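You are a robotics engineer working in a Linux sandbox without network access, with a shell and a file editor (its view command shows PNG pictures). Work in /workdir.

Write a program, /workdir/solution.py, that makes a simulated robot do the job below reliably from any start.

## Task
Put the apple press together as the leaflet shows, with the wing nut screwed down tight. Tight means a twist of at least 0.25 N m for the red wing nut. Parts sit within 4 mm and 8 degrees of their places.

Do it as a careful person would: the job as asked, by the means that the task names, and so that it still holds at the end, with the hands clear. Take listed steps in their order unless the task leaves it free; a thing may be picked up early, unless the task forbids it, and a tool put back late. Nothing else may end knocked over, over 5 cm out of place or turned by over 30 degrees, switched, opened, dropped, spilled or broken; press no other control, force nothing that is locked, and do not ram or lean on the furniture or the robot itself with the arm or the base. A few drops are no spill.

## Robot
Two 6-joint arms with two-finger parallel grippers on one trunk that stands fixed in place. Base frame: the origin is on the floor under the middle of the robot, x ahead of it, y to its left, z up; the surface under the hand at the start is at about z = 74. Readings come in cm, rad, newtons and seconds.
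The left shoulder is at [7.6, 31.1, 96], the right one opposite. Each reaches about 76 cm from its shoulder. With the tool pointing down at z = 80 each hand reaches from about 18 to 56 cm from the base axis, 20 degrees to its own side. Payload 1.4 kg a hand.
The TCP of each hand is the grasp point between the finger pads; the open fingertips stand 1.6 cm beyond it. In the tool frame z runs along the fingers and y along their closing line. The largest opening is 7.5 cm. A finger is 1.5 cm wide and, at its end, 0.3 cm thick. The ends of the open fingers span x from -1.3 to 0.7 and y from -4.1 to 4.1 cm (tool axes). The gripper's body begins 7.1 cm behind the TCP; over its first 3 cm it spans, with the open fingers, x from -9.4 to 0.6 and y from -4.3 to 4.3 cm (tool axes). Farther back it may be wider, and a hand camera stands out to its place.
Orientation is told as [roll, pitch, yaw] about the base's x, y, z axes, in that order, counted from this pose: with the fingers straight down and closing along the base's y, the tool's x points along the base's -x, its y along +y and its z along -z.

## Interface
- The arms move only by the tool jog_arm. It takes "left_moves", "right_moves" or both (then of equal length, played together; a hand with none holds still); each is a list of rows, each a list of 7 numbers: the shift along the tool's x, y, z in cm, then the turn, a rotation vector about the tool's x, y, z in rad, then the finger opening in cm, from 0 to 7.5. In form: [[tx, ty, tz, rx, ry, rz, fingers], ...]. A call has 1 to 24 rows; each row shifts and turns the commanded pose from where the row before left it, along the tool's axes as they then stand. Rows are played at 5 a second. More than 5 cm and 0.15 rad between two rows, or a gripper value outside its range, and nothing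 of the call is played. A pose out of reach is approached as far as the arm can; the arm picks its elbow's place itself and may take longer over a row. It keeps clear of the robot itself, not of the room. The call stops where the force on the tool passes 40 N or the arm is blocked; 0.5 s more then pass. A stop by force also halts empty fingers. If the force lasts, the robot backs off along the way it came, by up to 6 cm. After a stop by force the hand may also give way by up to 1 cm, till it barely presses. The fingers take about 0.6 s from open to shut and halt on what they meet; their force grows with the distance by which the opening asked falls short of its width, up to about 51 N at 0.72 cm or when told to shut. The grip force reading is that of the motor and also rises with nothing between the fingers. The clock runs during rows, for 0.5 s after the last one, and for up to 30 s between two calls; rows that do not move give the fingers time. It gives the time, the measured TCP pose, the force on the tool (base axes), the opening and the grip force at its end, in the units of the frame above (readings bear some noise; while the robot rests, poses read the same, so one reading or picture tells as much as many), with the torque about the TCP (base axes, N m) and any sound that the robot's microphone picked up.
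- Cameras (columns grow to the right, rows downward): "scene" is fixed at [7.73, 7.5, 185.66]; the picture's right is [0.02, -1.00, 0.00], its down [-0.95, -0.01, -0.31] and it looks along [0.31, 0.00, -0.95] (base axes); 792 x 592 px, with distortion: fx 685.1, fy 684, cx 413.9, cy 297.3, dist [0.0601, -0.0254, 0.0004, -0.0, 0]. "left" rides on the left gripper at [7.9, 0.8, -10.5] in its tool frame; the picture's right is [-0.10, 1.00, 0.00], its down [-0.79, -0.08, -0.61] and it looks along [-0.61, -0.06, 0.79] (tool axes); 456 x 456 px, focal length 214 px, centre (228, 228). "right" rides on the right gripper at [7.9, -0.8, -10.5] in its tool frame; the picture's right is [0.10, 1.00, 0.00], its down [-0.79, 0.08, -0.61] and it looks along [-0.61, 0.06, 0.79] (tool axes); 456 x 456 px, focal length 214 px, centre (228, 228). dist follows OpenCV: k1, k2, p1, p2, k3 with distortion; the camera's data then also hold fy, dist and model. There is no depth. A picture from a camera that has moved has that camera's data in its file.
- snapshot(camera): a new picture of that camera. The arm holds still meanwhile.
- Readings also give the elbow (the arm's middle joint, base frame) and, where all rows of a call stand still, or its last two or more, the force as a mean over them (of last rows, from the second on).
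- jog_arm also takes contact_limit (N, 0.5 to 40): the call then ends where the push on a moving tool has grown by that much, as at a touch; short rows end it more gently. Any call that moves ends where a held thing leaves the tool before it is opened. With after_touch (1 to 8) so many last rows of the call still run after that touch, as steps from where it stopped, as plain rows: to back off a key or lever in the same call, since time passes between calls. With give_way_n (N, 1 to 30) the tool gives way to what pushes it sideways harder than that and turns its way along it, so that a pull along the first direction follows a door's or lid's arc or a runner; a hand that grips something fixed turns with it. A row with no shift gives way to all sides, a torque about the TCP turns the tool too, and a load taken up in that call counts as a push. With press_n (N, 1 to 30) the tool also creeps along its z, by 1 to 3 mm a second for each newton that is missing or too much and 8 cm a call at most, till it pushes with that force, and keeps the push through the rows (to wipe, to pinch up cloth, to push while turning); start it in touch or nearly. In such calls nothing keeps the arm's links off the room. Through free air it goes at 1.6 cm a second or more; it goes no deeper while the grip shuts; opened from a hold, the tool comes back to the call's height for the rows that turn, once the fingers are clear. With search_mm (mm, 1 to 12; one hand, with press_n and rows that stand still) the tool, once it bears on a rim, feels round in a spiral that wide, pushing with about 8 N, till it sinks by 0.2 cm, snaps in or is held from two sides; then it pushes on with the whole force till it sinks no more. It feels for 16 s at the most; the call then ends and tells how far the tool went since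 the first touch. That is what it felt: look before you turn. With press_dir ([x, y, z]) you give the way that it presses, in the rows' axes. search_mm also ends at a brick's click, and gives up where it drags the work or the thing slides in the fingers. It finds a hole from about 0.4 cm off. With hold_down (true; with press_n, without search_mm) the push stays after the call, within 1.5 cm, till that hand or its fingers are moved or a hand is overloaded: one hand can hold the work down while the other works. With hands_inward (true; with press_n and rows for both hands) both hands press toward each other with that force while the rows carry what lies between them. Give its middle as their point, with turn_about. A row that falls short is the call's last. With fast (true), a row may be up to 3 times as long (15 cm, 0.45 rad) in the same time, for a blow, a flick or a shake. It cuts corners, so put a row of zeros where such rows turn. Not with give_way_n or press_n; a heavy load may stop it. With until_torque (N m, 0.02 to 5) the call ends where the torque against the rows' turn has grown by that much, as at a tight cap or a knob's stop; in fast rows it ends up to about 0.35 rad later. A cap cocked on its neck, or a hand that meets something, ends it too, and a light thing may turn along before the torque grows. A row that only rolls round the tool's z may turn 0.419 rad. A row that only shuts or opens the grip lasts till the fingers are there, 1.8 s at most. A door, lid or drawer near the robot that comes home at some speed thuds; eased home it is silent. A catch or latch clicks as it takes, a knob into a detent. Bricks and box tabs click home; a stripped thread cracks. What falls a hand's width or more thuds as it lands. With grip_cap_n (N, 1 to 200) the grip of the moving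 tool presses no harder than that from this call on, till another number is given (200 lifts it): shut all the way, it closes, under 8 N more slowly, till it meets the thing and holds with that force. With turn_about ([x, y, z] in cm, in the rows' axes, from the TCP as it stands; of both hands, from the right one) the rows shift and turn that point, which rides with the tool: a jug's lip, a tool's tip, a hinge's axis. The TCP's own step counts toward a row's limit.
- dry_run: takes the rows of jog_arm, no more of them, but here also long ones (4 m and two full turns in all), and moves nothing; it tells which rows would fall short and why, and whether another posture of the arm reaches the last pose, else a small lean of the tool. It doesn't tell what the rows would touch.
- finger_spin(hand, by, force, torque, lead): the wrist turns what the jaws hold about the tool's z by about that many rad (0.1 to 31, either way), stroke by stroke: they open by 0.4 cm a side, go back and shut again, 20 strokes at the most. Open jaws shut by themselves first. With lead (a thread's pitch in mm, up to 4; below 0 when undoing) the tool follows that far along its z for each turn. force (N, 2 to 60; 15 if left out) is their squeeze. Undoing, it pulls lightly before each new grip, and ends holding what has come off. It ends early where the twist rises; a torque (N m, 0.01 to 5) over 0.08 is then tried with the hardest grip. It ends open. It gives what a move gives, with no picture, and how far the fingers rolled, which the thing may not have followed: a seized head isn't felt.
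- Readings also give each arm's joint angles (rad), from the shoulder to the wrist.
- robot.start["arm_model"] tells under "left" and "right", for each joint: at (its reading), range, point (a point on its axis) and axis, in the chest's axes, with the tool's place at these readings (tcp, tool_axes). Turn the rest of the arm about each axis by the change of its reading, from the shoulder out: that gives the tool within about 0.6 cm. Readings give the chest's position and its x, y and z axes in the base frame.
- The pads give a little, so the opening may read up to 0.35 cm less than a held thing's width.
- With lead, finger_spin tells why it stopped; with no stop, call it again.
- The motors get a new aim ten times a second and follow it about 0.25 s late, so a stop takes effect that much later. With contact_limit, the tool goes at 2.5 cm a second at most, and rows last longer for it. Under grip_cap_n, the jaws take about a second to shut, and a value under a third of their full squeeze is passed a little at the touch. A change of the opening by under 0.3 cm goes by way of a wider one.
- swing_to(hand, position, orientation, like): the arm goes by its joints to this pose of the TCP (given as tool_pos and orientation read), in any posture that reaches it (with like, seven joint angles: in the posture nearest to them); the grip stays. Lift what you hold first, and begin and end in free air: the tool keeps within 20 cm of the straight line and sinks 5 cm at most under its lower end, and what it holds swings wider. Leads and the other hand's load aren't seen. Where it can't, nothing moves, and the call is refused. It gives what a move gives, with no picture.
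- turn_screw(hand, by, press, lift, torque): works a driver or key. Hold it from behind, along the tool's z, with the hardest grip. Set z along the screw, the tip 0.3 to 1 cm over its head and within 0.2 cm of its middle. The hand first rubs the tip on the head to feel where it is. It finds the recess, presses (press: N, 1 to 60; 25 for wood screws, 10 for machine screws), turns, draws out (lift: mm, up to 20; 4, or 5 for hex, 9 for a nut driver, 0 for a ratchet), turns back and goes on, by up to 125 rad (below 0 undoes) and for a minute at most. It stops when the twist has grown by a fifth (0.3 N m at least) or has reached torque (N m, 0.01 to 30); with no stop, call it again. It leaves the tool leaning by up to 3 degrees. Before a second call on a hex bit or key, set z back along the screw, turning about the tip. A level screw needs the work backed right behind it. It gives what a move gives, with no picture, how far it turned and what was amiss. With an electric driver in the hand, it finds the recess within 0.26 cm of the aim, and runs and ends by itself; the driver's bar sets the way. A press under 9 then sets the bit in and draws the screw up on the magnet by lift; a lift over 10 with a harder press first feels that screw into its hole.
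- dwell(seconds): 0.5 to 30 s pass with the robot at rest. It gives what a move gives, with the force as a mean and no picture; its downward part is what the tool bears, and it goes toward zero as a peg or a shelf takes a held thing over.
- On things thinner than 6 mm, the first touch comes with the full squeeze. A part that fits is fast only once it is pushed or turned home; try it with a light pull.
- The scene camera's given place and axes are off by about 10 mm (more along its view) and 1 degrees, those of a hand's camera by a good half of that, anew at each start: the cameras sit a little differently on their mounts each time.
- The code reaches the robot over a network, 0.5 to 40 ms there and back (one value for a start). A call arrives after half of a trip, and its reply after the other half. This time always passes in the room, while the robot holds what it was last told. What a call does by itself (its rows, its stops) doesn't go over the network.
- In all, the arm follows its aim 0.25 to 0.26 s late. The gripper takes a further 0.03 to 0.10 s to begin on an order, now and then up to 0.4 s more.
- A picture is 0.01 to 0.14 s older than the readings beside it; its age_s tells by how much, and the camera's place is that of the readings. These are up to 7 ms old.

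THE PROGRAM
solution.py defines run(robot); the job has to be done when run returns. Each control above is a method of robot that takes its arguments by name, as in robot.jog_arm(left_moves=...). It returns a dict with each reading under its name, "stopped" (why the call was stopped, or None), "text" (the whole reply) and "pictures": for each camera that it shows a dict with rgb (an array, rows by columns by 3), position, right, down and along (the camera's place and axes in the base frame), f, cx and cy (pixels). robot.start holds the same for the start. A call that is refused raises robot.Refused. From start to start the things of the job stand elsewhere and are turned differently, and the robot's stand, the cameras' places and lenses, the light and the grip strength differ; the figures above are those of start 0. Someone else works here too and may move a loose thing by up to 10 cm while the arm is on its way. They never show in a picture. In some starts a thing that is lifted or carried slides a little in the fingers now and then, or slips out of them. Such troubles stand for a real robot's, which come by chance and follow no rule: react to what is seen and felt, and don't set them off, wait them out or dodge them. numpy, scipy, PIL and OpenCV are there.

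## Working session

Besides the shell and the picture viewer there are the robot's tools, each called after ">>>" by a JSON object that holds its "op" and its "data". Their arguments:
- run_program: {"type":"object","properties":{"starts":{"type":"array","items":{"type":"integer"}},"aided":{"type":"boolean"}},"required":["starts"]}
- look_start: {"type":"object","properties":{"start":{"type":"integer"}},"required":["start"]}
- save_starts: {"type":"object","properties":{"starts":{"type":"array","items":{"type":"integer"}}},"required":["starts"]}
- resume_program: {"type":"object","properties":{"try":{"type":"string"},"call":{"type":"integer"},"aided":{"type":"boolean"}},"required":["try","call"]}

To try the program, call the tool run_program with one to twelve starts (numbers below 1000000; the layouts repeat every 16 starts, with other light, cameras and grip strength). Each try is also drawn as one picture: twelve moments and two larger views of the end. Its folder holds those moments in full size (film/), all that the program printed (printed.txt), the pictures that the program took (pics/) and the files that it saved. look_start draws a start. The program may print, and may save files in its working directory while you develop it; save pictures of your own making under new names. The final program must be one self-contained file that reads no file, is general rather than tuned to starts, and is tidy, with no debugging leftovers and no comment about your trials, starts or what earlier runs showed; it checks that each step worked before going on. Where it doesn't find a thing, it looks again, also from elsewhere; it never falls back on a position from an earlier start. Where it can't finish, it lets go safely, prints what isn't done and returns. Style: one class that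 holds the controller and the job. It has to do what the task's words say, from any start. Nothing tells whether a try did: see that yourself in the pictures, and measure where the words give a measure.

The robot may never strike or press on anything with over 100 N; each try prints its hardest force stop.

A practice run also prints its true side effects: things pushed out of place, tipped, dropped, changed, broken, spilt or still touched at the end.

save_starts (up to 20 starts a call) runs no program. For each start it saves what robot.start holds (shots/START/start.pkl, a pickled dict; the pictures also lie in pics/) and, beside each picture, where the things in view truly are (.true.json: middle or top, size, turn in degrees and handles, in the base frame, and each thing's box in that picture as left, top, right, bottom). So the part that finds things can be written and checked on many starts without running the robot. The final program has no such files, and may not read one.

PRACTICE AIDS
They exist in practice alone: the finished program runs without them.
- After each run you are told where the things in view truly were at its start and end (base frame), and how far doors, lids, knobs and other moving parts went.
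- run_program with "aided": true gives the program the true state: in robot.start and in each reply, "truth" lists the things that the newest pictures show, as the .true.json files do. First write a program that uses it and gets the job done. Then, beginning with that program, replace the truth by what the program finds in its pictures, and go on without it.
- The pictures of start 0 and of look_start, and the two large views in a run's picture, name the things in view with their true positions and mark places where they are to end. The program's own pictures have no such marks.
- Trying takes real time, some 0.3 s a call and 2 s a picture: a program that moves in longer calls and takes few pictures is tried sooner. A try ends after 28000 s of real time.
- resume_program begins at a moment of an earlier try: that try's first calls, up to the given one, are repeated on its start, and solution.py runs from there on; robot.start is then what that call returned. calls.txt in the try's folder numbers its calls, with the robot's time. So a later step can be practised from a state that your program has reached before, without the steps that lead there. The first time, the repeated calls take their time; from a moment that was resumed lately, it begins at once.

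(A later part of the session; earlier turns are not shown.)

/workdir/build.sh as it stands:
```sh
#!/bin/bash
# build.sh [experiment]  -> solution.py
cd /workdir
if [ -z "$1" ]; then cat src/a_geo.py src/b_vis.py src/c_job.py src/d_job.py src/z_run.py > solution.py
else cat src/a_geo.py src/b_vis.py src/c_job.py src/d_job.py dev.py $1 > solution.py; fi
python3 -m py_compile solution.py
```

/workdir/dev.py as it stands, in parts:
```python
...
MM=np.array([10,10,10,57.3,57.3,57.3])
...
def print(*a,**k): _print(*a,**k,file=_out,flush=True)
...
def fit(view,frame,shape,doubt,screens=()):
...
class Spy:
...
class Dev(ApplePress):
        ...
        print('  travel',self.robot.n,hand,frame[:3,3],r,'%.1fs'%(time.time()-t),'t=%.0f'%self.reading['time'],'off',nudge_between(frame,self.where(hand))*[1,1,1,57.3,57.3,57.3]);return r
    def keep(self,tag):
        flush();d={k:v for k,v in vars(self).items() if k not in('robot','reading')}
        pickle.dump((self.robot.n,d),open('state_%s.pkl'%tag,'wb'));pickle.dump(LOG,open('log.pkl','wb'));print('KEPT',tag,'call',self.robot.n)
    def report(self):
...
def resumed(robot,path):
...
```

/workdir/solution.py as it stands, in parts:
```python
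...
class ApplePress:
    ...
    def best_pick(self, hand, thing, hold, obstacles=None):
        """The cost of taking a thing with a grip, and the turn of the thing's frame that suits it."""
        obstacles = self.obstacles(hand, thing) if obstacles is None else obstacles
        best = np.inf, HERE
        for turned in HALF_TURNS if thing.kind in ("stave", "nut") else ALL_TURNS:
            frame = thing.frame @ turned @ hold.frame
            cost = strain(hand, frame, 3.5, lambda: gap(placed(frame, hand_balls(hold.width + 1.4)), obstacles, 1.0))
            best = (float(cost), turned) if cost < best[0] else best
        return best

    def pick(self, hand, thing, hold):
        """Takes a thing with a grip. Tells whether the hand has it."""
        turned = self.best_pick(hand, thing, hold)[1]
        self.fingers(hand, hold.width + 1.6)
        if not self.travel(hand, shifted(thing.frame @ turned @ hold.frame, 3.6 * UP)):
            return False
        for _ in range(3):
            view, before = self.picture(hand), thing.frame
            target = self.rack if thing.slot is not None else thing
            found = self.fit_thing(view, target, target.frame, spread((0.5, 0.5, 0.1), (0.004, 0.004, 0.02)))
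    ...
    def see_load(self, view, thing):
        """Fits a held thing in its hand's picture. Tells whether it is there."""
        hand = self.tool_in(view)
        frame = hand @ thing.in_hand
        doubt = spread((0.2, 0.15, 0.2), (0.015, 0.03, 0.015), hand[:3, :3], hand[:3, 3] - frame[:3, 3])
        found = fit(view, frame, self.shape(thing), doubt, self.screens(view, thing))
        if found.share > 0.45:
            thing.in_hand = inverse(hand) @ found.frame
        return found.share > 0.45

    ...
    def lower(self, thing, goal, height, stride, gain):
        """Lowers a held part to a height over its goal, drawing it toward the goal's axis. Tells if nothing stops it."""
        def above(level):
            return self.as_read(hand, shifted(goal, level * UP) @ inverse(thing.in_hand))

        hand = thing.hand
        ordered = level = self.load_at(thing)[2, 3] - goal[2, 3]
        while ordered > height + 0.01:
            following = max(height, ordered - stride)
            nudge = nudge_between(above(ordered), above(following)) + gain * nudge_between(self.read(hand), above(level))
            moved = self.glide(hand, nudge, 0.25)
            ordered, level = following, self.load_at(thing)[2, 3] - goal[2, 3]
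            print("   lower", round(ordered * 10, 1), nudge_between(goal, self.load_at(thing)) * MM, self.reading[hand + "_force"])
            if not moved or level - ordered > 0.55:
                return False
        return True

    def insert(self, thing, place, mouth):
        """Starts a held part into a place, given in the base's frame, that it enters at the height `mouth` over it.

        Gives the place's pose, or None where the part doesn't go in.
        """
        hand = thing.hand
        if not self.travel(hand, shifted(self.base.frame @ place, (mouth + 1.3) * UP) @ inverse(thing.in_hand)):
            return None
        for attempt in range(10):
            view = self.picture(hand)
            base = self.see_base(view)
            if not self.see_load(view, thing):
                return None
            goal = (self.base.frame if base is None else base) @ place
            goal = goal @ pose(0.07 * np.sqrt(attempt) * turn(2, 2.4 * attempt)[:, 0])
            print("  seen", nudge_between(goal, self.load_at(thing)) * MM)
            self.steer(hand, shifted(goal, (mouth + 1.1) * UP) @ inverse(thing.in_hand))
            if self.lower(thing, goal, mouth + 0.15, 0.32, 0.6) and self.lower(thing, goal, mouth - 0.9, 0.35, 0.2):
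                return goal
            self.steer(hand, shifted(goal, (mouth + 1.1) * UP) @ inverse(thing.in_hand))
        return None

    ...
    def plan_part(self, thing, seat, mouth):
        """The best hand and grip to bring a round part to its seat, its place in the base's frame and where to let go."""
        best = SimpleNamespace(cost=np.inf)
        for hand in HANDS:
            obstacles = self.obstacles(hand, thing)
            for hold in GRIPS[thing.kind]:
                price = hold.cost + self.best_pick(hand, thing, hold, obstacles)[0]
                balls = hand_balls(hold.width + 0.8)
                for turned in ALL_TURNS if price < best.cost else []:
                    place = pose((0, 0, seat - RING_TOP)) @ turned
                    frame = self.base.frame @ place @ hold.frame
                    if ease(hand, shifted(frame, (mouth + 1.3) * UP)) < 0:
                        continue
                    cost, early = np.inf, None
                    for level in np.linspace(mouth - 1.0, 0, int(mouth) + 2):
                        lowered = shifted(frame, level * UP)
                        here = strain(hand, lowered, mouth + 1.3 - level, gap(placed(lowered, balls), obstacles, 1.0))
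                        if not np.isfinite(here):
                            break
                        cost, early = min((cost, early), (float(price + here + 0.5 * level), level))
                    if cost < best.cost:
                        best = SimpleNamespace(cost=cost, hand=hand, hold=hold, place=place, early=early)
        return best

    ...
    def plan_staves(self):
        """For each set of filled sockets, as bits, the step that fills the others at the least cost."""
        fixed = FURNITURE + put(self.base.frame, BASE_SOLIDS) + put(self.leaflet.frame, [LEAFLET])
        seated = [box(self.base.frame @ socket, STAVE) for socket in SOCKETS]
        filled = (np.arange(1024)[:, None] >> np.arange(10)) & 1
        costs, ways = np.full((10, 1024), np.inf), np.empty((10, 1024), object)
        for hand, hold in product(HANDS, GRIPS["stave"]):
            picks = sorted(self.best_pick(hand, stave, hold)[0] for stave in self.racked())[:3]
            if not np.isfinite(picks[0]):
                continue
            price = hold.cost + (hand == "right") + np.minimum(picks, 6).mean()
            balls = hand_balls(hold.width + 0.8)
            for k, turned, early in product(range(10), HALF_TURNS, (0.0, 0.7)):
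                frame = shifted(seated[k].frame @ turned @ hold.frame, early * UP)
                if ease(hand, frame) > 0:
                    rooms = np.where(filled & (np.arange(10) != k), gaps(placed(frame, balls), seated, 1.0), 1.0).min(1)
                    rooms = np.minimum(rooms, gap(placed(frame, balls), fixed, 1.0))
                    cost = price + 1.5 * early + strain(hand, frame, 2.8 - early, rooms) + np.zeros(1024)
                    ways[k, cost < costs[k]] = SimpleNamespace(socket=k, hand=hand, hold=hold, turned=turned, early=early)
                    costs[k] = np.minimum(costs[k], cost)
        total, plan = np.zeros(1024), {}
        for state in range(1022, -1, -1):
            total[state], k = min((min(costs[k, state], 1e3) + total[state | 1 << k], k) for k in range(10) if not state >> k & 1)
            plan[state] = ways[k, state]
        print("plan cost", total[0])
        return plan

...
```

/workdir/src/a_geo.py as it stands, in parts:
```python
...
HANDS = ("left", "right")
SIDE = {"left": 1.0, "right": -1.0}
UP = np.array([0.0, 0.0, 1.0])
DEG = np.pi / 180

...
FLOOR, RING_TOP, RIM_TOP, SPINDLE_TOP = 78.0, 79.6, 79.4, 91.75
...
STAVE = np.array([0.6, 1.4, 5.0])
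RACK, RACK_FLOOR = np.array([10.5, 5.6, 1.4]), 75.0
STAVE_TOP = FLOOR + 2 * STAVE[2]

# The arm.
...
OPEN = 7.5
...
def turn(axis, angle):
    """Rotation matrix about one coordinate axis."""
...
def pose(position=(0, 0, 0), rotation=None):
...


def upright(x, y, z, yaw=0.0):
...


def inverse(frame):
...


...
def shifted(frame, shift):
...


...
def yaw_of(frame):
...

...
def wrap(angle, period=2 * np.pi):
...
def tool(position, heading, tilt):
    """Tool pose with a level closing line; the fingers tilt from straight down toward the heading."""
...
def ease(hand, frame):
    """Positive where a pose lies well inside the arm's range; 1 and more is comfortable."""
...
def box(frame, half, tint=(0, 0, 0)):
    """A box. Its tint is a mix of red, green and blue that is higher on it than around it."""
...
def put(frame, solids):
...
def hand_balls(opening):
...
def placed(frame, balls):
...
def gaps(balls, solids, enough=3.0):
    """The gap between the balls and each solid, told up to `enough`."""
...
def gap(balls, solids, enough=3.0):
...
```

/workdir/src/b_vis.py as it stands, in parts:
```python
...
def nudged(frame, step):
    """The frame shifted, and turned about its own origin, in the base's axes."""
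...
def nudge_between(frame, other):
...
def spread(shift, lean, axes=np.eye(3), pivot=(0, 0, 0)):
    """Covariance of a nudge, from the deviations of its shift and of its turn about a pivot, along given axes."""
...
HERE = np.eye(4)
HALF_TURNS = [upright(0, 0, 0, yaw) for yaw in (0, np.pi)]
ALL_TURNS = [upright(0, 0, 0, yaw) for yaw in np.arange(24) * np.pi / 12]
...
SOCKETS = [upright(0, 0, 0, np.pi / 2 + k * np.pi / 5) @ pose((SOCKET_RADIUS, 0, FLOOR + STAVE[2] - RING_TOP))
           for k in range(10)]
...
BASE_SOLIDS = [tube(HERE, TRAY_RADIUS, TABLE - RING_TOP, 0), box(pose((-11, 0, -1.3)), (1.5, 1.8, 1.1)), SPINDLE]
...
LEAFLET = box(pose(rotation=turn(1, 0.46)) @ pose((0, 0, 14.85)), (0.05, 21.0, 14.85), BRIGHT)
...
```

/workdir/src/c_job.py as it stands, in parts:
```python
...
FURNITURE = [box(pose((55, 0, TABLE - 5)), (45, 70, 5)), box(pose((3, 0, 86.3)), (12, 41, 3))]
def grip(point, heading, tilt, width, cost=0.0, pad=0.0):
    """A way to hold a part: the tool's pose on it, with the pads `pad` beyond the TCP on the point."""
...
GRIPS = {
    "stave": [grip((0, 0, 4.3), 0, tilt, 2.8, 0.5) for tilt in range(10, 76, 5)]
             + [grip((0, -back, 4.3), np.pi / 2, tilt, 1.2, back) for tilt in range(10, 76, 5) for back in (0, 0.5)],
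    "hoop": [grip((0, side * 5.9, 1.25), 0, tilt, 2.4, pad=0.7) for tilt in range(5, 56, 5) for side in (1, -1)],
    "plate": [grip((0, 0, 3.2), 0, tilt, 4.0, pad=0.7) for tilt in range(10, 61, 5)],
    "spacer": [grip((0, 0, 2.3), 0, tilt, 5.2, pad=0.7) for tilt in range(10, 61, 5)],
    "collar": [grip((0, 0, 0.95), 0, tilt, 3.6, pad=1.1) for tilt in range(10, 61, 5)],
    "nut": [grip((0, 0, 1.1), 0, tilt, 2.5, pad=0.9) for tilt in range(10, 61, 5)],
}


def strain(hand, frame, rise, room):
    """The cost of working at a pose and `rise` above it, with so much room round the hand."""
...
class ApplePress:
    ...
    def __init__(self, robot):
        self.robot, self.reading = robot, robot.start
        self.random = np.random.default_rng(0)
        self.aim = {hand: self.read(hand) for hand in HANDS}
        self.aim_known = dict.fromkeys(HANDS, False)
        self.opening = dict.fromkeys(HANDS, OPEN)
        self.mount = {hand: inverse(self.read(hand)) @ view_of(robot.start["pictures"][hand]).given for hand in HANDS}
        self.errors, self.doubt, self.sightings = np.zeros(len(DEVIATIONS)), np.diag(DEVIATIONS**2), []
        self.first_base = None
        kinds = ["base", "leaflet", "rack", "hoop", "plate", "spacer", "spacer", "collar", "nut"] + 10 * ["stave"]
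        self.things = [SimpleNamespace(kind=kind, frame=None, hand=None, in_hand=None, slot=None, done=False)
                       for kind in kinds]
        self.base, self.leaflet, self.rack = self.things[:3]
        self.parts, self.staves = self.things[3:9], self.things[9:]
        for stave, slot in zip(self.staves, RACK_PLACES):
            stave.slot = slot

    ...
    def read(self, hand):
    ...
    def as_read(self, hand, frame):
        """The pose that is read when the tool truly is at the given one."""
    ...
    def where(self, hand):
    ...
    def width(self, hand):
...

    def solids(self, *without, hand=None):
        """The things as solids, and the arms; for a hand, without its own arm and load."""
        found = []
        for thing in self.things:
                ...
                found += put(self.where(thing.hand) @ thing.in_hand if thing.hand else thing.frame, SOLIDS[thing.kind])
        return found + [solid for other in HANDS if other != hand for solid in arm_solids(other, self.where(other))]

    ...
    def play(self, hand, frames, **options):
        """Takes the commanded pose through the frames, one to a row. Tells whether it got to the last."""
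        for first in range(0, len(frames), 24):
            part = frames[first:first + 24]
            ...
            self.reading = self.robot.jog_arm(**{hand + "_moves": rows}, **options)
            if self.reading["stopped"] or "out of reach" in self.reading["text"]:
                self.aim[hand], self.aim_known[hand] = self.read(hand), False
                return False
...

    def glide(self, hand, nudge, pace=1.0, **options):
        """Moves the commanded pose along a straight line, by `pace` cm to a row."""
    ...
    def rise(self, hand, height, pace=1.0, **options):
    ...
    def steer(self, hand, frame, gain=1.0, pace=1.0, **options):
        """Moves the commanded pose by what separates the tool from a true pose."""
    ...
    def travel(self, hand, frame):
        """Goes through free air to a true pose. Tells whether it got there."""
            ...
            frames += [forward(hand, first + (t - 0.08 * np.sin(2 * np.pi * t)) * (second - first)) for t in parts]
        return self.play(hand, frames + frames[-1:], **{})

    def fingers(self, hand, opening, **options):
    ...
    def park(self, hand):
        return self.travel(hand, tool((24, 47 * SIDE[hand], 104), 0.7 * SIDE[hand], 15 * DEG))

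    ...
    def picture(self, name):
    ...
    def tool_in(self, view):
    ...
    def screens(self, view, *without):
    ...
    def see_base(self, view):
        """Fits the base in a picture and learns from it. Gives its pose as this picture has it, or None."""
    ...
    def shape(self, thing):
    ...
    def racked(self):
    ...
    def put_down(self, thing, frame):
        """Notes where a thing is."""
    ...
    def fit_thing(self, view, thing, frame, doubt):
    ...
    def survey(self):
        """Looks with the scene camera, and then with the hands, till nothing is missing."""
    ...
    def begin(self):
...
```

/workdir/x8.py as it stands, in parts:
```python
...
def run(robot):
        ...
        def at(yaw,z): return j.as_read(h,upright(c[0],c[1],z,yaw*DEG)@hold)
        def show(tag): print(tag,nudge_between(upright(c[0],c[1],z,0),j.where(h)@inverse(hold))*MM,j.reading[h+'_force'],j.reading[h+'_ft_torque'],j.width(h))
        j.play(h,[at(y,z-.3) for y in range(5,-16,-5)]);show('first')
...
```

```bash
cd /workdir
cat > src/d_job.py <<'E'

    # ------------------------------------------------------------ picking up

    def best_pick(self, hand, thing, hold, obstacles=None):
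        """The cost of taking a thing with a grip, and the turn of the thing's frame that suits it."""
        obstacles = self.obstacles(hand, thing) if obstacles is None else obstacles
        best = np.inf, HERE
        for turned in HALF_TURNS if thing.kind in ("stave", "nut") else ALL_TURNS:
            frame = thing.frame @ turned @ hold.frame
            cost = strain(hand, frame, 3.5, lambda: gap(placed(frame, hand_balls(hold.width + 1.4)), obstacles, 1.0))
            best = (float(cost), turned) if cost < best[0] else best
        return best

    def pick(self, hand, thing, hold):
        """Takes a thing with a grip. Tells whether the hand has it."""
        turned = self.best_pick(hand, thing, hold)[1]
        self.park(OTHER[hand])
        self.fingers(hand, hold.width + 1.6)
        if not self.travel(hand, shifted(thing.frame @ turned @ hold.frame, 3.6 * UP)):
            return False
        for _ in range(3):
            view, before = self.picture(hand), thing.frame
            target = self.rack if thing.slot is not None else thing
            found = self.fit_thing(view, target, target.frame, spread((0.5, 0.5, 0.1), (0.004, 0.004, 0.02)))
            if not found.good:
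                return False
            self.put_down(target, found.frame)
            goal = thing.frame @ turned @ hold.frame
            self.steer(hand, shifted(goal, 2.9 * UP))
            if np.linalg.norm(thing.frame[:3, 3] - before[:3, 3]) < 1.0:
                break
        if not self.steer(hand, goal, 1.0, 0.6, contact_limit=15):
            self.rise(hand, 3.0)
            return False
        self.steer(hand, goal, 0.7)
        self.fingers(hand, 0)
        if not -0.45 < self.width(hand) - hold.width < 0.3:
            self.fingers(hand, hold.width + 1.6)
            self.rise(hand, 3.0)
            return False
        thing.in_hand = inverse(hold.frame)
        thing.in_hand[[0, 2], 3] = (inverse(self.where(hand)) @ thing.frame)[[0, 2], 3]
        thing.hand, thing.slot, thing.width = hand, None, self.width(hand)
        return self.rise(hand, 3.0, 0.5)

    # ------------------------------------------------------------ putting in

    def see_load(self, view, thing):
        """Fits a held thing in its hand's picture. Tells whether it is there."""
        hand = self.tool_in(view)
        frame, axes = hand @ thing.in_hand, hand[:3, :3]
        pivot = hand[:3, 3] - frame[:3, 3]
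        steady = spread((0.07, 0.1, 0.2), (0.015, 0.03, 0.015), axes @ turn(1, -0.93), pivot)
        found = fit(view, frame, self.shape(thing), steady, self.screens(view, thing))
        slid = fit(view, frame, self.shape(thing), spread((0.5, 0.1, 0.5), (0.02, 0.15, 0.02), axes, pivot),
                   self.screens(view, thing))
        found = slid if slid.merit > found.merit + 0.08 else found
        if found.share > 0.42:
            thing.in_hand = inverse(hand) @ found.frame
        return found.share > 0.42

    def load_at(self, thing):
        return self.where(thing.hand) @ thing.in_hand

    def lower(self, thing, goal, height, stride, gain):
        """Lowers a held part to a height over its goal, drawing it toward the goal's axis. Tells if nothing stops it."""
        def above(level):
            return self.as_read(hand, shifted(goal, level * UP) @ inverse(thing.in_hand))

        hand = thing.hand
        if not hand:
            return False
        ordered = level = self.load_at(thing)[2, 3] - goal[2, 3]
        while ordered > height + 0.01:
            following = max(height, ordered - stride)
            nudge = nudge_between(above(ordered), above(following)) + gain * nudge_between(self.read(hand), above(level))
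            if not self.glide(hand, nudge, 0.25):
                return False
            ordered, level = following, self.load_at(thing)[2, 3] - goal[2, 3]
            if level - ordered > 0.55:
                return False
        return True

    def insert(self, thing, place, mouth):
        """Starts a held part into a place, given in the base's frame, that it enters at the height `mouth` over it.

        Gives the place's pose, or None where the part doesn't go in.
        """
        hand = thing.hand
        if not self.travel(hand, shifted(self.base.frame @ place, (mouth + 1.3) * UP) @ inverse(thing.in_hand)):
            return None
        for offset in TRIES:
            view = self.picture(hand)
            base = self.see_base(view)
            if not thing.hand or not self.see_load(view, thing):
                return None
            goal = (self.base.frame if base is None else base) @ place
            goal = shifted(goal, turn(2, yaw_of(self.where(hand))) @ np.r_[offset, 0])
            hover = shifted(goal, (mouth + 1.1) * UP) @ inverse(thing.in_hand)
            self.steer(hand, hover)
            if self.lower(thing, goal, mouth + 0.15, 0.32, 0.6) and (
                    self.thread_on(goal) if thing is self.nut else self.lower(thing, goal, mouth - 0.9, 0.35, 0.2)):
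                return goal
            self.steer(hand, hover)
        return None

    def let_go(self, thing, frame, rise):
        hand, thing.hand = thing.hand, None
        self.put_down(thing, frame)
        self.fingers(hand, self.width(hand) + 0.9)
        self.glide(hand, nudge_between(self.read(hand), self.as_read(hand, shifted(self.where(hand), rise * UP))), 0.7)

    def check(self, hand, thing):
        view = self.picture(hand)
        self.see_base(view)
        return self.fit_thing(view, thing, thing.frame, spread((0.05, 0.05, 0.4), (0.01, 0.01, 0.01)))

    def plan_part(self, thing, seat, mouth):
        """The best hand and grip to bring a round part to its seat, its place in the base's frame and where to let go."""
        best = SimpleNamespace(cost=np.inf)
        for hand in HANDS:
            obstacles = FURNITURE + self.solids(thing, arms=False)
            for hold in GRIPS[thing.kind]:
                price, taken = self.best_pick(hand, thing, hold, obstacles)
                balls = hand_balls(hold.width + 0.8)
                for turned in ALL_TURNS if price + hold.cost < best.cost else []:
                    place = pose((0, 0, seat - RING_TOP)) @ turned
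                    frame = self.base.frame @ place @ hold.frame
                    turned_on = self.base.frame @ place @ upright(0, 0, 0, -FIRST_TURN * (thing is self.nut)) @ hold.frame
                    if min(ease(hand, shifted(frame, (mouth + 1.3) * UP)), ease(hand, turned_on)) < 0:
                        continue
                    swing = abs(wrap(yaw_of(self.base.frame @ place) - yaw_of(thing.frame @ taken)))
                    for level in np.linspace(max(mouth - 1.0, 0), 0, int(mouth) + 1):
                        lowered = shifted(frame, level * UP)
                        cost = strain(hand, lowered, mouth + 1.3 - level, gap(placed(lowered, balls), obstacles, 1.0))
                        if not np.isfinite(cost):
                            break
                        cost += price + hold.cost + 0.5 * level + 0.5 * swing
                        if cost < best.cost:
                            best = SimpleNamespace(cost=cost, hand=hand, hold=hold, place=place, early=level)
        return best

    def set_part(self, thing):
        seat, entry = SEATS[self.parts.index(thing)]
        mouth = entry - seat
        way = self.plan_part(thing, seat, mouth)
        if not np.isfinite(way.cost) or not self.pick(way.hand, thing, way.hold):
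            return False
        goal = self.insert(thing, way.place, mouth)
        if goal is None:
            return False
        if thing is self.nut:
            goal = upright(*goal[:3, 3], yaw_of(self.load_at(thing)))
        else:
            self.lower(thing, goal, way.early or -0.5, 1.0 if mouth > 3 else 0.4, 0.0)
        if thing.hand:
            self.let_go(thing, goal, max(3.0, SPINDLE_TOP + 3.0 - self.where(way.hand)[2, 3]))
        self.check(way.hand, thing)
        thing.done = True
        return True

    # ------------------------------------------------------------ the wing nut

    def swivel(self, hand, angle, pace, **options):
        """Turns the hand about the spindle, by `pace` to a row."""
        start, axis = self.where(hand), self.base.frame
        arc = [self.as_read(hand, axis @ upright(0, 0, 0, part) @ inverse(axis) @ start)
               for part in np.linspace(0, angle, int(abs(angle) / pace) + 2)]
        return self.play(hand, [nudged(self.aim[hand], nudge_between(arc[0], frame)) for frame in arc[1:]], **options)

    def thread_on(self, goal):
        """Turns the held nut on the spindle's tip under a light push. Tells whether it then stands a pull."""
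        hand = self.nut.hand
        self.lower(self.nut, goal, -0.4, 0.3, 0.2)
        self.swivel(hand, -FIRST_TURN, 4 * DEG)
        before = self.where(hand)[2, 3]
        self.rise(hand, 1.2, 0.3)
        if self.nut.hand and self.where(hand)[2, 3] - before < 0.6:
            return self.rise(hand, -0.8, 0.3)
        self.rise(hand, 0.6)
        return False

    def plan_strokes(self):
        """The hand, its grip and the heading from which it best turns the nut by a quarter."""
        def cost(hand, hold, heading):
            return hold.cost + sum(strain(hand, upright(*self.nut.frame[:2, 3], SEATS[-1][0] - 1, heading - part * DEG)
                                          @ hold.frame, 1.2, 1.0) for part in (-8, 45, 96))

        return min(product(HANDS, STROKE_GRIPS, np.arange(-60, 150, 5) * DEG), key=lambda way: cost(*way))

    def see_nut(self, hand, doubt):
        """Notes how the nut on the spindle is turned and how high it is. Tells whether it shows."""
        view = self.picture(hand)
        found = self.fit_thing(view, self.nut, self.nut.frame, spread((0.05, 0.05, 0.1), (0.003, 0.003, doubt)))
        if found.share > 0.42:
            self.nut.frame = upright(*found.frame[:3, 3], yaw_of(found.frame))
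        return found.share > 0.42

    def screw_down(self):
        """Turns the nut down by quarters, holding it by hub and by wing tips in turn, till it is tight."""
        hand, hold, first = self.plan_strokes()
        self.park(OTHER[hand])
        self.fingers(hand, OPEN)
        nut, twists, height, unsure = self.nut, [], self.nut.frame[2, 3], False
        if not self.travel(hand, shifted(upright(*nut.frame[:3, 3], first) @ hold.frame, 3.5 * UP)):
            return False
        for stroke in range(45):
            heading = first + 5 * DEG - (first + 5 * DEG - yaw_of(nut.frame)) % (np.pi / 2)
            frame = upright(*nut.frame[:3, 3], heading) @ hold.frame
            self.swivel(hand, wrap(yaw_of(frame) - yaw_of(self.where(hand))), 7 * DEG)
            self.steer(hand, frame, 0.8)
            by_hub = abs(wrap(heading - yaw_of(nut.frame), np.pi)) < 1
            if unsure or stroke % 4 < 2 and by_hub:
                self.see_nut(hand, 0.6 if unsure else 0.06)
            self.fingers(hand, 0)
            unsure = abs(self.width(hand) - (2.5 if by_hub else 5.95)) > 0.2
            if not unsure:
                before = yaw_of(self.where(hand))
                free = self.swivel(hand, first - 92 * DEG - heading, (7 if height > NUT_SEAT + 0.12 else 2.5) * DEG,
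                                   until_torque=TIGHT)
                twist = self.reading[hand + "_ft_torque"][2]
                if not free and twist > np.median(twists or [0.1]) + TIGHT - 0.05:
                    self.fingers(hand, OPEN)
                    self.rise(hand, 4.0)
                    return height < NUT_SEAT + 0.2
                twists.append(twist)
                angle = wrap(yaw_of(self.where(hand)) - before)
                nut.frame = nut.frame @ upright(0, 0, PITCH * angle / (2 * np.pi), angle)
                height += PITCH * angle / (2 * np.pi)
            self.fingers(hand, OPEN)
        return False

    # ------------------------------------------------------------ staves

    def plan_staves(self):
        """For each set of filled sockets, as bits, the step that fills the others at the least cost."""
        fixed = FURNITURE + put(self.base.frame, BASE_SOLIDS) + put(self.leaflet.frame, [LEAFLET])
        seated = [box(self.base.frame @ socket, STAVE) for socket in SOCKETS]
        filled = (np.arange(1024)[:, None] >> np.arange(10)) & 1
        costs, ways = np.full((10, 1024), np.inf), np.empty((10, 1024), object)
        for hand, hold in product(HANDS, GRIPS["stave"]):
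            picks = sorted(self.best_pick(hand, stave, hold)[0] for stave in self.racked())[:3]
            if not np.isfinite(picks[0]):
                continue
            price = hold.cost + (hand == "right") + np.minimum(picks, 6).mean()
            balls = hand_balls(hold.width + 0.8)
            for k, turned, early in product(range(10), HALF_TURNS, (0.0, 0.7)):
                frame = shifted(seated[k].frame @ turned @ hold.frame, early * UP)
                if ease(hand, frame) > 0:
                    rooms = np.where(filled & (np.arange(10) != k), gaps(placed(frame, balls), seated, 1.0), 1.0).min(1)
                    rooms = np.minimum(rooms, gap(placed(frame, balls), fixed, 1.0))
                    cost = price + 1.5 * early + strain(hand, frame, 2.8 - early, rooms) + np.zeros(1024)
                    ways[k, cost < costs[k]] = SimpleNamespace(socket=k, hand=hand, hold=hold, turned=turned, early=early)
                    costs[k] = np.minimum(costs[k], cost)
        total, plan = np.zeros(1024), {}
        for state in range(1022, -1, -1):
            total[state], k = min((min(costs[k, state], 1e3) + total[state | 1 << k], k) for k in range(10) if not state >> k & 1)
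            plan[state] = ways[k, state]
        return plan

    def set_stave(self):
        self.plan = self.plan or self.plan_staves()
        way = self.plan[self.filled]
        stave = min(self.racked(), key=lambda stave: self.best_pick(way.hand, stave, way.hold)[0]
                    - 0.2 * SIDE[way.hand] * stave.frame[1, 3])
        if not self.pick(way.hand, stave, way.hold):
            return False
        goal = self.insert(stave, SOCKETS[way.socket] @ way.turned, RING_TOP - FLOOR)
        if goal is None:
            return False
        self.lower(stave, goal, way.early or -0.4, 0.6, 0.0)
        if stave.hand:
            self.let_go(stave, goal, 3.3 - way.early)
        self.check(way.hand, stave)
        stave.done = True
        self.filled |= 1 << way.socket
        return True

    # ------------------------------------------------------------ the job

    def recover(self):
        """After a step that went wrong: frees the hands and looks where the loose things are."""
        if any(thing.hand for thing in self.things):
            raise RuntimeError("stuck with a part in the hand")
        for thing in [self.rack] + self.parts:
            if not thing.done:
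                self.put_down(thing, None)
        self.survey()
        self.plan = None

    def persist(self, step, *things):
        for _ in range(4):
            if step(*things):
                return
            self.recover()
        raise RuntimeError("gave up")

    def build(self):
        self.begin()
        for _ in SOCKETS:
            self.persist(self.set_stave)
        for part in self.parts:
            self.persist(self.set_part, part)
        self.persist(self.screw_down)
        for hand in HANDS:
            self.park(hand)
E
python3 - <<'E'
s=open('src/c_job.py').read()
s=s.replace('''    "nut": [grip((0, 0, 1.1), 0, tilt, 2.5, pad=0.9) for tilt in range(10, 61, 5)],
}
''','''    "nut": [grip((0, 0, 1.3), askew * DEG, tilt, 2.5, abs(askew) / 5, 0.7) for tilt in range(10, 61, 5) for askew in (0, -15, 15)],
}
STROKE_GRIPS = [grip((0, 0, 1.3), 0, tilt, 2.5, pad=0.7) for tilt in range(20, 71, 5)]
# Offsets, ahead and sideways, at which a part is tried in turn.
TRIES = 0.13 * np.array([(0, 0), (1, 0), (-1, 0), (0, 0), (2, 0), (-2, 0), (0, 1), (0, -1), (3, 0), (-3, 0), (1.5, 1),
                         (-1.5, -1), (1.5, -1), (-1.5, 1)])
FIRST_TURN, TIGHT = 30 * DEG, 0.45
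''')
s=s.replace('''        self.parts, self.staves = self.things[3:9], self.things[9:]
''','''        self.parts, self.nut, self.staves = self.things[3:9], self.things[8], self.things[9:]
        self.plan, self.filled = None, 0
''')
s=s.replace("hand=None, in_hand=None, slot=None, done=False)","hand=None, in_hand=None, width=0.0, slot=None, done=False)")
s=s.replace("def solids(self, *without, hand=None):","def solids(self, *without, hand=None, arms=True):")
s=s.replace("for other in HANDS if other != hand for solid","for other in HANDS if arms and other != hand for solid")
s=s.replace('''            if self.reading["stopped"] or "out of reach" in self.reading["text"]:
''','''            lost = [thing for thing in self.things if thing.hand == hand and self.width(hand) < thing.width - 0.5]
            for thing in lost:
                thing.hand, thing.frame = None, None
            if lost or self.reading["stopped"] or "out of reach" in self.reading["text"]:
''')
s=s.replace('''        return self.travel(hand, tool((24, 47 * SIDE[hand], 104), 0.7 * SIDE[hand], 15 * DEG))''','''        frame = tool((24, 47 * SIDE[hand], 104), 0.7 * SIDE[hand], 15 * DEG)
        return np.linalg.norm(nudge_between(self.where(hand), frame)) < 3 or self.travel(hand, frame)''')
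s=s.replace("frames + frames[-1:], **{})","frames + frames[-1:])")
open('src/c_job.py','w').write(s)
s=open('src/a_geo.py').read()
s=s.replace('SIDE = {"left": 1.0, "right": -1.0}\n','SIDE = {"left": 1.0, "right": -1.0}\nOTHER = {"left": "right", "right": "left"}\n')
s=s.replace('STAVE_TOP = FLOOR + 2 * STAVE[2]\n','''NUT_SEAT, PITCH = 90.5, 0.175
# For hoop, plate, spacers, collar and nut: the height of the underside when let go, and when it first meets the press.
SEATS = [(86.35, 88.0), (78.0, SPINDLE_TOP), (82.3, SPINDLE_TOP), (85.8, SPINDLE_TOP), (89.3, SPINDLE_TOP), (91.52, SPINDLE_TOP)]
''')
open('src/a_geo.py','w').write(s)
s=open('dev.py').read()
s=s.replace('''    def keep(self,tag):''','''    def tru(self,name,near=None):
        L=[t for t in self.robot.truth or [] if name in t['name']]
        if near is not None and L: L=[min(L,key=lambda t:np.linalg.norm(np.array(t['centre'])-near))]
        return [(t['centre'],t['yaw'],t['tilt']) for t in L]
    def pick(self,hand,thing,hold):
        print('PICK',self.robot.n,thing.kind,hand,'w',hold.width,'tilt',round(np.arccos(-hold.frame[2,2])/DEG),thing.frame[:3,3])
        r=super().pick(hand,thing,hold);print('  picked',r,self.width(hand));return r
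    def insert(self,thing,place,mouth):
        r=super().insert(thing,place,mouth);print('  inserted',self.robot.n,r is not None);return r
    def lower(self,thing,goal,height,stride,gain):
        r=super().lower(thing,goal,height,stride,gain)
        if thing.hand: print('   lower',round(height*10,1),r,nudge_between(goal,self.load_at(thing))*MM,self.reading[thing.hand+'_force'])
        return r
    def swivel(self,hand,angle,pace,**o):
        r=super().swivel(hand,angle,pace,**o)
        if self.width(hand)<7: print('   swivel',self.robot.n,round(angle*57.3),r,self.width(hand),self.reading[hand+'_ft_torque'][2],self.nut.frame[:3,3],round(yaw_of(self.nut.frame)*57.3))
        return r
    def see_nut(self,hand,doubt):
        r=super().see_nut(hand,doubt);print('   nut',r,self.nut.frame[:3,3],round(yaw_of(self.nut.frame)*57.3),self.tru('nut'));return r
    def check(self,hand,thing):
        r=super().check(hand,thing);print('  check',thing.kind,self.tru(thing.kind,thing.frame[:3,3]) if thing.frame is not None else None);return r
    def recover(self):
        print('RECOVER',self.robot.n,'t=%.0f'%self.reading['time']);self.keep('rec%d'%self.robot.n);return super().recover()
    def persist(self,step,*things):
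        if things or step.__name__=='screw_down': self.keep(things[0].kind if things else 'screw')
        return super().persist(step,*things)
    def keep(self,tag):''')
open('dev.py','w').write(s)
E
cat > x9.py <<'E'
def run(robot):
    j=Dev(Spy(robot));t=time.time()
    try: j.build();print('DONE')
    except RuntimeError as e: print('FAILED',e);_print('FAILED',e)
    finally: j.keep('end');j.report();print('real %.0f s'%(time.time()-t))
E
cat > x10.py <<'E'
def run(robot):
    j=resumed(robot,'010_start0/state_spacer.pkl');j.nut=j.parts[5];j.plan=None;j.filled=1023
    for t in j.things: t.width=0
    for t in j.staves+j.parts[:4]: t.done=True
    try:
        for p in j.parts[4:]: j.persist(j.set_part,p)
        j.persist(j.screw_down);j.park('right');print('DONE')
    finally: j.keep('end')
E
./build.sh x10.py
```

```text
(no output)
```

>>> {"op": "resume_program", "data": {"try": "010_start0", "call": 411, "aided": true}}

```text
start 0: the program crashed; ended at 1174 s after 293 calls; force stops 0; side effects: none; picture: runs/017_start0/film.png
truly, at the start (base frame, cm): beech stave middle [44.8, 30.9, 80.0], turned -101.0 degrees; beech stave middle [44.0, 26.7, 80.0], turned -101.0 degrees; beech stave middle [43.3, 22.6, 80.0], turned -101.0 degrees; beech stave middle [42.5, 18.5, 80.0], turned -101.0 degrees; beech stave middle [41.7, 14.3, 80.0], turned -101.0 degrees; beech stave middle [38.9, 32.0, 80.0], turned -101.0 degrees; beech stave middle [38.1, 27.8, 80.0], turned -101.0 degrees; beech stave middle [37.4, 23.7, 80.0], turned -101.0 degrees; beech stave middle [36.6, 19.6, 80.0], turned -101.0 degrees; beech stave middle [35.8, 15.4, 80.0], turned -101.0 degrees; steel hoop middle [57.1, 15.8, 74.9], turned 90.0 degrees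; round pressing plate middle [42.3, -25.1, 76.1], turned -16.0 degrees; spacer block middle [36.5, -35.9, 75.7], turned -136.0 degrees; spacer block middle [56.1, -20.1, 75.7], turned -73.0 degrees; brass thrust collar middle [31.6, -11.3, 74.6], turned -32.0 degrees; red wing nut middle [45.5, -43.9, 75.5], turned -56.0 degrees
truly, at the end (base frame, cm): beech stave middle [49.5, 2.2, 83.0], turned -90.0 degrees; beech stave middle [44.1, -5.3, 83.0], turned -162.0 degrees; beech stave middle [55.0, -1.8, 83.0], turned -161.0 degrees; beech stave middle [49.5, -9.3, 83.0], turned -90.0 degrees; beech stave middle [53.0, -8.2, 83.0], turned -54.0 degrees; beech stave middle [46.1, 1.2, 83.0], turned -54.0 degrees; beech stave middle [44.0, -1.7, 83.0], turned 162.0 degrees; beech stave middle [55.0, -5.3, 83.0], turned -18.0 degrees; beech stave middle [52.9, 1.2, 83.0], turned -125.0 degrees; beech stave middle [46.1, -8.2, 83.0], turned -126.0 degrees; steel hoop middle [49.7, -3.4, 87.3], turned 94.0 degrees; round pressing plate middle [49.5, -3.5, 80.1], turned -2.0 degrees; spacer block middle [49.5, -3.5, 87.5], turned -129.0 degrees; spacer block middle [49.5, -3.6, 84.0], turned -27.0 degrees; brass thrust collar middle [49.5, -3.5, 89.9], turned -1.0 degrees; red wing nut middle [49.5, -3.5, 92.0], turned -33.0 degrees
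Traceback (most recent call last):
  File "solution.py", line 1443, in run
    j.persist(j.screw_down);j.park('right');print('DONE')
    ~~~~~~~~~^^^^^^^^^^^^^^
  File "solution.py", line 1425, in persist
    return super().persist(step,*things)
           ~~~~~~~~~~~~~~~^^^^^^^^^^^^^^
  File "solution.py", line 1335, in persist
    raise RuntimeError("gave up")
RuntimeError: gave up
```

```bash
cd /workdir; cat runs/017*/dbg.txt | cut -c1-170
```

```text
KEPT collar call 411
PICK 411 collar right w 3.6 tilt 20 [ 31.08 -11.82  74.  ]
  travel 413 right [ 30.7  -11.82  79.58] True 3.2s t=713 off [-0.29 -0.33 -0.05 -0.11  0.37  0.05]
   fit 414 right fit_thing:collar share 0.82/82 [-0.26  0.24  0.   -0.03  0.01  0.01] sd [0.5 0.1 0.5 0.3 0.3 1.2]
  picked True 3.36
  travel 420 right [48.93 -4.61 95.1 ] True 9.2s t=725 off [-0.31 -0.34 -0.07  0.03 -0.37 -0.46]
   fit 421 right see_base share 0.86/110 [ 0.07 -0.13 -0.03 -0.03 -0.06 -0.02] sd [0.1 0.1 0.3 0.1 0.2 0.2]
   fit 421 right see_load:collar share 0.57/59 [ 0.11  0.15  0.02 -0.66  1.07  0.03] sd [0.7 0.5 0.6 0.6 0.6 0.9]
   fit 421 right see_load:collar share 0.62/60 [-0.19 -0.03  0.25 -1.66  2.84  0.05] sd [1.  0.6 0.7 0.8 0.8 1.1]
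   lower 26.0 True [ 0.01 -0.69 26.67  0.07  0.02  0.17] [4.5, 4.2, 0.9]
   lower 15.5 True [ 1.23  0.4  18.09  0.35 -0.29  0.15] [2.8, 1.9, 0.9]
  inserted 428 True
   lower 7.3 True [ 1.24  0.48  6.39  0.3  -0.18  0.15] [3.0, 3.6, 0.4]
   fit 434 right see_base share 0.80/118 [ 0.01 -0.05 -0.01 -0.05  0.   -0.03] sd [0.1 0.1 0.2 0.1 0.2 0.2]
   fit 434 right fit_thing:collar share 0.53/55 [-0.09 -0.06  0.15  0.11 -0.12 -0.05] sd [0.8 0.5 0.8 0.5 0.5 0.6]
  check collar [([49.5, -3.6, 89.9], -5.0, 0)]
KEPT nut call 434
PICK 434 nut right w 2.5 tilt 25 [ 44.22 -44.89  74.  ]
  travel 437 right [ 44.07 -44.64  79.53] True 7.9s t=748 off [-0.34 -0.25  0.05  0.28  0.25  0.45]
   fit 438 right fit_thing:nut share 0.68/97 [-0.61  0.27 -0.05 -0.01  0.05  0.51] sd [0.3 0.5 0.5 0.3 0.3 0.3]
  picked True 2.43
  travel 445 right [48.9 -4.5 94.9] True 7.0s t=761 off [-0.51 -0.51 -0.42 -0.43  0.78 -0.19]
   fit 446 right see_base share 0.89/95 [-0.    0.01  0.09 -0.06  0.07 -0.01] sd [0.1 0.1 0.2 0.1 0.2 0.2]
   fit 446 right see_load:nut share 0.57/60 [ 0.06  0.03 -0.06 -0.32  1.09  0.44] sd [0.8 0.3 0.4 0.6 0.4 0.3]
   fit 446 right see_load:nut share 0.58/59 [ 0.11  0.03 -0.09 -0.27  1.17  0.49] sd [0.9 0.3 0.5 0.7 0.4 0.3]
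   lower 3.8 True [-0.26  0.38  3.83  0.03 -0.03  0.09] [2.9, 1.0, -0.8]
   lower -4.0 True [-0.08 -0.44 -0.31  0.12 -0.27 -0.02] [4.3, 3.5, 5.6]
   swivel 455 -30 True 2.43 0.1 [ 43.61 -44.62  73.95] -58
  inserted 457 True
   fit 460 right see_base share 0.88/43 [ 0.08  0.01  0.07 -0.07  0.06  0.02] sd [0.2 0.2 0.3 0.2 0.3 0.2]
   fit 460 right fit_thing:nut share 0.70/92 [ 0.31  0.02 -0.06  0.42  0.38 -0.1 ] sd [0.6 0.4 0.5 0.4 0.4 0.3]
  check nut [([49.5, -3.5, 93.0], -31.0, 0)]
KEPT screw call 460
  travel 463 right [49.04 -4.81 97.01] True 5.6s t=787 off [-0.41 -0.5  -0.2  -0.39  0.35 -0.51]
   swivel 467 -80 True 5.92 0.06 [49.16 -4.48 91.6 ] -32
   fit 471 right fit_thing:nut share 0.70/83 [-0.08 -0.11 -0.12  0.08 -0.09 -1.5 ] sd [0.2 0.6 0.3 0.2 0.2 0.3]
   nut True [49.08 -4.58 91.44] -113 [([49.5, -3.5, 93.0], -110.0, 0)]
   swivel 473 -91 True 2.43 0.05 [49.08 -4.58 91.44] -113
   swivel 478 -89 True 5.92 0.1 [49.08 -4.58 91.4 ] 157
   swivel 483 -92 True 2.43 0.07 [49.08 -4.58 91.36] 70
   swivel 488 -91 True 5.95 0.09 [49.08 -4.58 91.31] -21
   fit 492 right fit_thing:nut share 0.68/85 [ 0.01 -0.09  0.01  0.05 -0.04  0.32] sd [0.2 0.6 0.3 0.2 0.2 0.3]
   nut True [49.09 -4.67 91.28] -110 [([49.5, -3.5, 92.8], -108.0, 0)]
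   swivel 494 -91 True 2.43 0.09 [49.09 -4.67 91.28] -110
   swivel 499 -91 True 5.95 0.08 [49.09 -4.67 91.24] 159
   swivel 504 -91 True 2.43 0.09 [49.09 -4.67 91.19] 69
   swivel 509 -91 True 5.92 0.1 [49.09 -4.67 91.15] -21
   fit 513 right fit_thing:nut share 0.69/87 [-0.03  0.05  0.05  0.05  0.   -0.01] sd [0.2 0.6 0.3 0.2 0.2 0.3]
   nut True [49.06 -4.62 91.15] -111 [([49.5, -3.5, 92.6], -110.0, 0)]
   swivel 515 -91 True 2.43 0.06 [49.06 -4.62 91.15] -111
   swivel 520 -91 True 5.95 0.08 [49.06 -4.62 91.11] 159
   swivel 525 -91 True 2.43 0.08 [49.06 -4.62 91.07] 69
   swivel 530 -91 True 5.95 0.09 [49.06 -4.62 91.02] -21
   fit 534 right fit_thing:nut share 0.73/85 [ 0.05 -0.1   0.02  0.04 -0.03 -0.54] sd [0.2 0.6 0.3 0.2 0.2 0.3]
   nut True [49.11 -4.72 91.  ] -111 [([49.5, -3.5, 92.5], -109.0, 0)]
   swivel 536 -91 True 2.43 0.07 [49.11 -4.72 91.  ] -111
   swivel 541 -91 True 5.95 0.1 [49.11 -4.72 90.96] 159
   swivel 546 -91 True 2.43 0.08 [49.11 -4.72 90.91] 69
   swivel 551 -91 True 5.95 0.06 [49.11 -4.72 90.87] -21
   fit 555 right fit_thing:nut share 0.69/84 [ 0.01 -0.03 -0.03  0.01 -0.05  0.2 ] sd [0.2 0.6 0.3 0.2 0.2 0.3]
   nut True [49.12 -4.75 90.79] -110 [([49.5, -3.5, 92.3], -108.0, 0)]
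   swivel 557 -92 True 2.43 0.07 [49.12 -4.75 90.79] -110
   swivel 562 -91 True 5.95 0.08 [49.12 -4.75 90.75] 159
   swivel 567 -91 True 2.43 0.11 [49.12 -4.75 90.7 ] 69
   swivel 572 -91 True 5.92 0.06 [49.12 -4.75 90.66] -21
   fit 576 right fit_thing:nut share 0.67/84 [-0.02  0.04 -0.03  0.07  0.05  0.92] sd [0.2 0.7 0.3 0.2 0.2 0.3]
   nut True [49.1  -4.7  90.59] -110 [([49.5, -3.5, 92.1], -109.0, 0)]
   fit 581 right fit_thing:nut share 0.66/85 [ 0.    0.06  0.02  0.05 -0.07 -0.92] sd [0.2 0.7 0.3 0.2 0.2 0.3]
   nut True [49.11 -4.65 90.61] -111 [([49.5, -3.5, 92.1], -109.0, 0)]
   swivel 583 -92 True 2.43 0.11 [49.11 -4.65 90.61] -111
   swivel 588 -92 True 5.95 0.07 [49.11 -4.65 90.56] 160
   fit 592 right fit_thing:nut share 0.67/74 [-0.02 -0.01 -0.02  0.02  0.05  0.73] sd [0.3 0.9 0.3 0.2 0.2 0.3]
   nut True [49.09 -4.65 90.5 ] 70 [([49.5, -3.5, 92.0], 71.0, 0)]
   fit 597 right fit_thing:nut share 0.65/75 [ 0.06  0.03 -0.01  0.05  0.   -0.39] sd [0.3 0.9 0.3 0.2 0.2 0.3]
   nut True [49.14 -4.62 90.49] 70 [([49.5, -3.5, 92.0], 71.0, 0)]
   fit 602 right fit_thing:nut share 0.64/75 [-0.13  0.09  0.06  0.02 -0.03 -0.24] sd [0.3 0.9 0.3 0.2 0.2 0.3]
   nut True [49.01 -4.54 90.55] 69 [([49.5, -3.5, 92.0], 71.0, 0)]
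   swivel 605 -92 True 2.43 0.19 [49.01 -4.54 90.55] 69
   call 610 jog_arm stopped in row 4 (right hand): the torque grew by the amount asked; the commanded pose is now the measured one ['stopped in row 4 (right hand): the to
   swivel 610 -92 False 5.95 -0.07 [49.01 -4.54 90.51] -20
   call 615 jog_arm stopped in row 3 (right hand): the torque grew by the amount asked; the commanded pose is now the measured one ['stopped in row 3 (right hand): the to
   swivel 615 -86 False 5.95 -0.14 [49.01 -4.54 90.51] -26
   call 620 jog_arm stopped in row 3 (right hand): the torque grew by the amount asked; the commanded pose is now the measured one ['stopped in row 3 (right hand): the to
   swivel 620 -84 False 5.95 -0.1 [49.01 -4.54 90.51] -28
   call 625 jog_arm stopped in row 3 (right hand): the torque grew by the amount asked; the commanded pose is now the measured one ['stopped in row 3 (right hand): the to
   swivel 625 -83 False 5.95 -0.11 [49.01 -4.54 90.5 ] -29
   call 630 jog_arm stopped in row 3 (right hand): the torque grew by the amount asked; the commanded pose is now the measured one ['stopped in row 3 (right hand): the to
   swivel 630 -82 False 5.95 -0.06 [49.01 -4.54 90.5 ] -30
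   call 635 jog_arm stopped in row 3 (right hand): the torque grew by the amount asked; the commanded pose is now the measured one ['stopped in row 3 (right hand): the to
   swivel 635 -81 False 5.95 -0.08 [49.01 -4.54 90.5 ] -31
   call 640 jog_arm stopped in row 3 (right hand): the torque grew by the amount asked; the commanded pose is now the measured one ['stopped in row 3 (right hand): the to
   swivel 640 -81 False 5.95 -0.05 [49.01 -4.54 90.5 ] -31
   call 645 jog_arm stopped in row 3 (right hand): the torque grew by the amount asked; the commanded pose is now the measured one ['stopped in row 3 (right hand): the to
   swivel 645 -81 False 5.95 -0.08 [49.01 -4.54 90.5 ] -31
   call 650 jog_arm stopped in row 3 (right hand): the torque grew by the amount asked; the commanded pose is now the measured one ['stopped in row 3 (right hand): the to
   swivel 650 -80 False 5.95 -0.12 [49.01 -4.54 90.5 ] -32
   call 655 jog_arm stopped in row 3 (right hand): the torque grew by the amount asked; the commanded pose is now the measured one ['stopped in row 3 (right hand): the to
   swivel 655 -80 False 5.92 -0.1 [49.01 -4.54 90.5 ] -32
   call 660 jog_arm stopped in row 3 (right hand): the torque grew by the amount asked; the commanded pose is now the measured one ['stopped in row 3 (right hand): the to
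   swivel 660 -79 False 5.95 -0.08 [49.01 -4.54 90.5 ] -33
   call 665 jog_arm stopped in row 3 (right hand): the torque grew by the amount asked; the commanded pose is now the measured one ['stopped in row 3 (right hand): the to
   swivel 665 -79 False 5.92 -0.09 [49.01 -4.54 90.5 ] -33
   call 670 jog_arm stopped in row 3 (right hand): the torque grew by the amount asked; the commanded pose is now the measured one ['stopped in row 3 (right hand): the to
   swivel 670 -78 False 5.92 -0.04 [49.01 -4.54 90.5 ] -34
   call 675 jog_arm stopped in row 3 (right hand): the torque grew by the amount asked; the commanded pose is now the measured one ['stopped in row 3 (right hand): the to
   swivel 675 -78 False 5.92 -0.05 [49.01 -4.54 90.5 ] -34
   call 680 jog_arm stopped in row 3 (right hand): the torque grew by the amount asked; the commanded pose is now the measured one ['stopped in row 3 (right hand): the to
   swivel 680 -78 False 5.92 -0.05 [49.01 -4.54 90.5 ] -34
   call 685 jog_arm stopped in row 3 (right hand): the torque grew by the amount asked; the commanded pose is now the measured one ['stopped in row 3 (right hand): the to
   swivel 685 -78 False 5.92 -0.05 [49.01 -4.54 90.5 ] -34
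   call 690 jog_arm stopped in row 3 (right hand): the torque grew by the amount asked; the commanded pose is now the measured one ['stopped in row 3 (right hand): the to
   swivel 690 -77 False 5.92 -0.16 [49.01 -4.54 90.5 ] -35
   call 695 jog_arm stopped in row 3 (right hand): the torque grew by the amount asked; the commanded pose is now the measured one ['stopped in row 3 (right hand): the to
   swivel 695 -77 False 5.95 -0.07 [49.01 -4.54 90.5 ] -35
RECOVER 696 t=1162
KEPT rec696 call 696
  travel 697 right [ 24. -47. 104.] False 1.3s t=1163 off [ 24.85  42.19 -11.63   1.46 -16.96  93.84]
   fit 698 scene see_base share 0.90/125 [-0.    0.    0.06 -0.01  0.02 -0.03] sd [0.4 0.2 1.  0.2 0.3 0.3]
   fit 698 scene fit_thing:rack share 0.95/149 [-0.47  0.24 -0.   -0.01 -0.06  2.94] sd [0.3 0.2 1.  0.3 0.2 0.1]
  travel 699 right [48.94 -4.83 95.94] False 0.7s t=1166 off [ -0.09   0.03  -3.56   4.44  -2.74 -20.71]
RECOVER 699 t=1166
KEPT rec699 call 699
  travel 699 right [ 24. -47. 104.] False 0.5s t=1166 off [ 24.85  42.2  -11.62   1.46 -16.96  93.83]
   fit 700 scene see_base share 0.90/126 [-0.    0.    0.05 -0.01  0.02 -0.02] sd [0.3 0.2 1.  0.2 0.3 0.3]
   fit 700 scene fit_thing:rack share 0.94/149 [-0.47  0.24 -0.01 -0.01 -0.07  2.96] sd [0.3 0.2 0.9 0.3 0.2 0.1]
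  travel 701 right [48.94 -4.83 95.94] False 0.5s t=1170 off [ -0.07   0.03  -3.55   4.44  -2.74 -20.71]
RECOVER 701 t=1170
KEPT rec701 call 701
  travel 701 right [ 24. -47. 104.] False 0.5s t=1170 off [ 24.86  42.2  -11.61   1.46 -16.96  93.83]
   fit 702 scene see_base share 0.90/126 [-0.    0.    0.03 -0.01  0.02 -0.02] sd [0.3 0.2 0.9 0.2 0.3 0.3]
   fit 702 scene fit_thing:rack share 0.95/149 [-0.17  0.24 -0.02 -0.02 -0.07  2.96] sd [0.3 0.2 0.9 0.2 0.2 0.1]
  travel 703 right [48.94 -4.83 95.94] False 0.6s t=1173 off [ -0.07   0.03  -3.55   4.47  -2.69 -20.63]
RECOVER 703 t=1173
KEPT rec703 call 703
  travel 703 right [ 24. -47. 104.] False 0.5s t=1173 off [ 24.86  42.2  -11.61   1.53 -16.96  93.91]
   fit 704 scene see_base share 0.90/126 [-0.    0.    0.03 -0.01  0.02 -0.02] sd [0.3 0.2 0.9 0.2 0.3 0.3]
   fit 704 scene fit_thing:rack share 0.95/149 [-0.47  0.24 -0.02 -0.01 -0.07  2.96] sd [0.3 0.2 0.9 0.2 0.2 0.1]
KEPT end call 704
```

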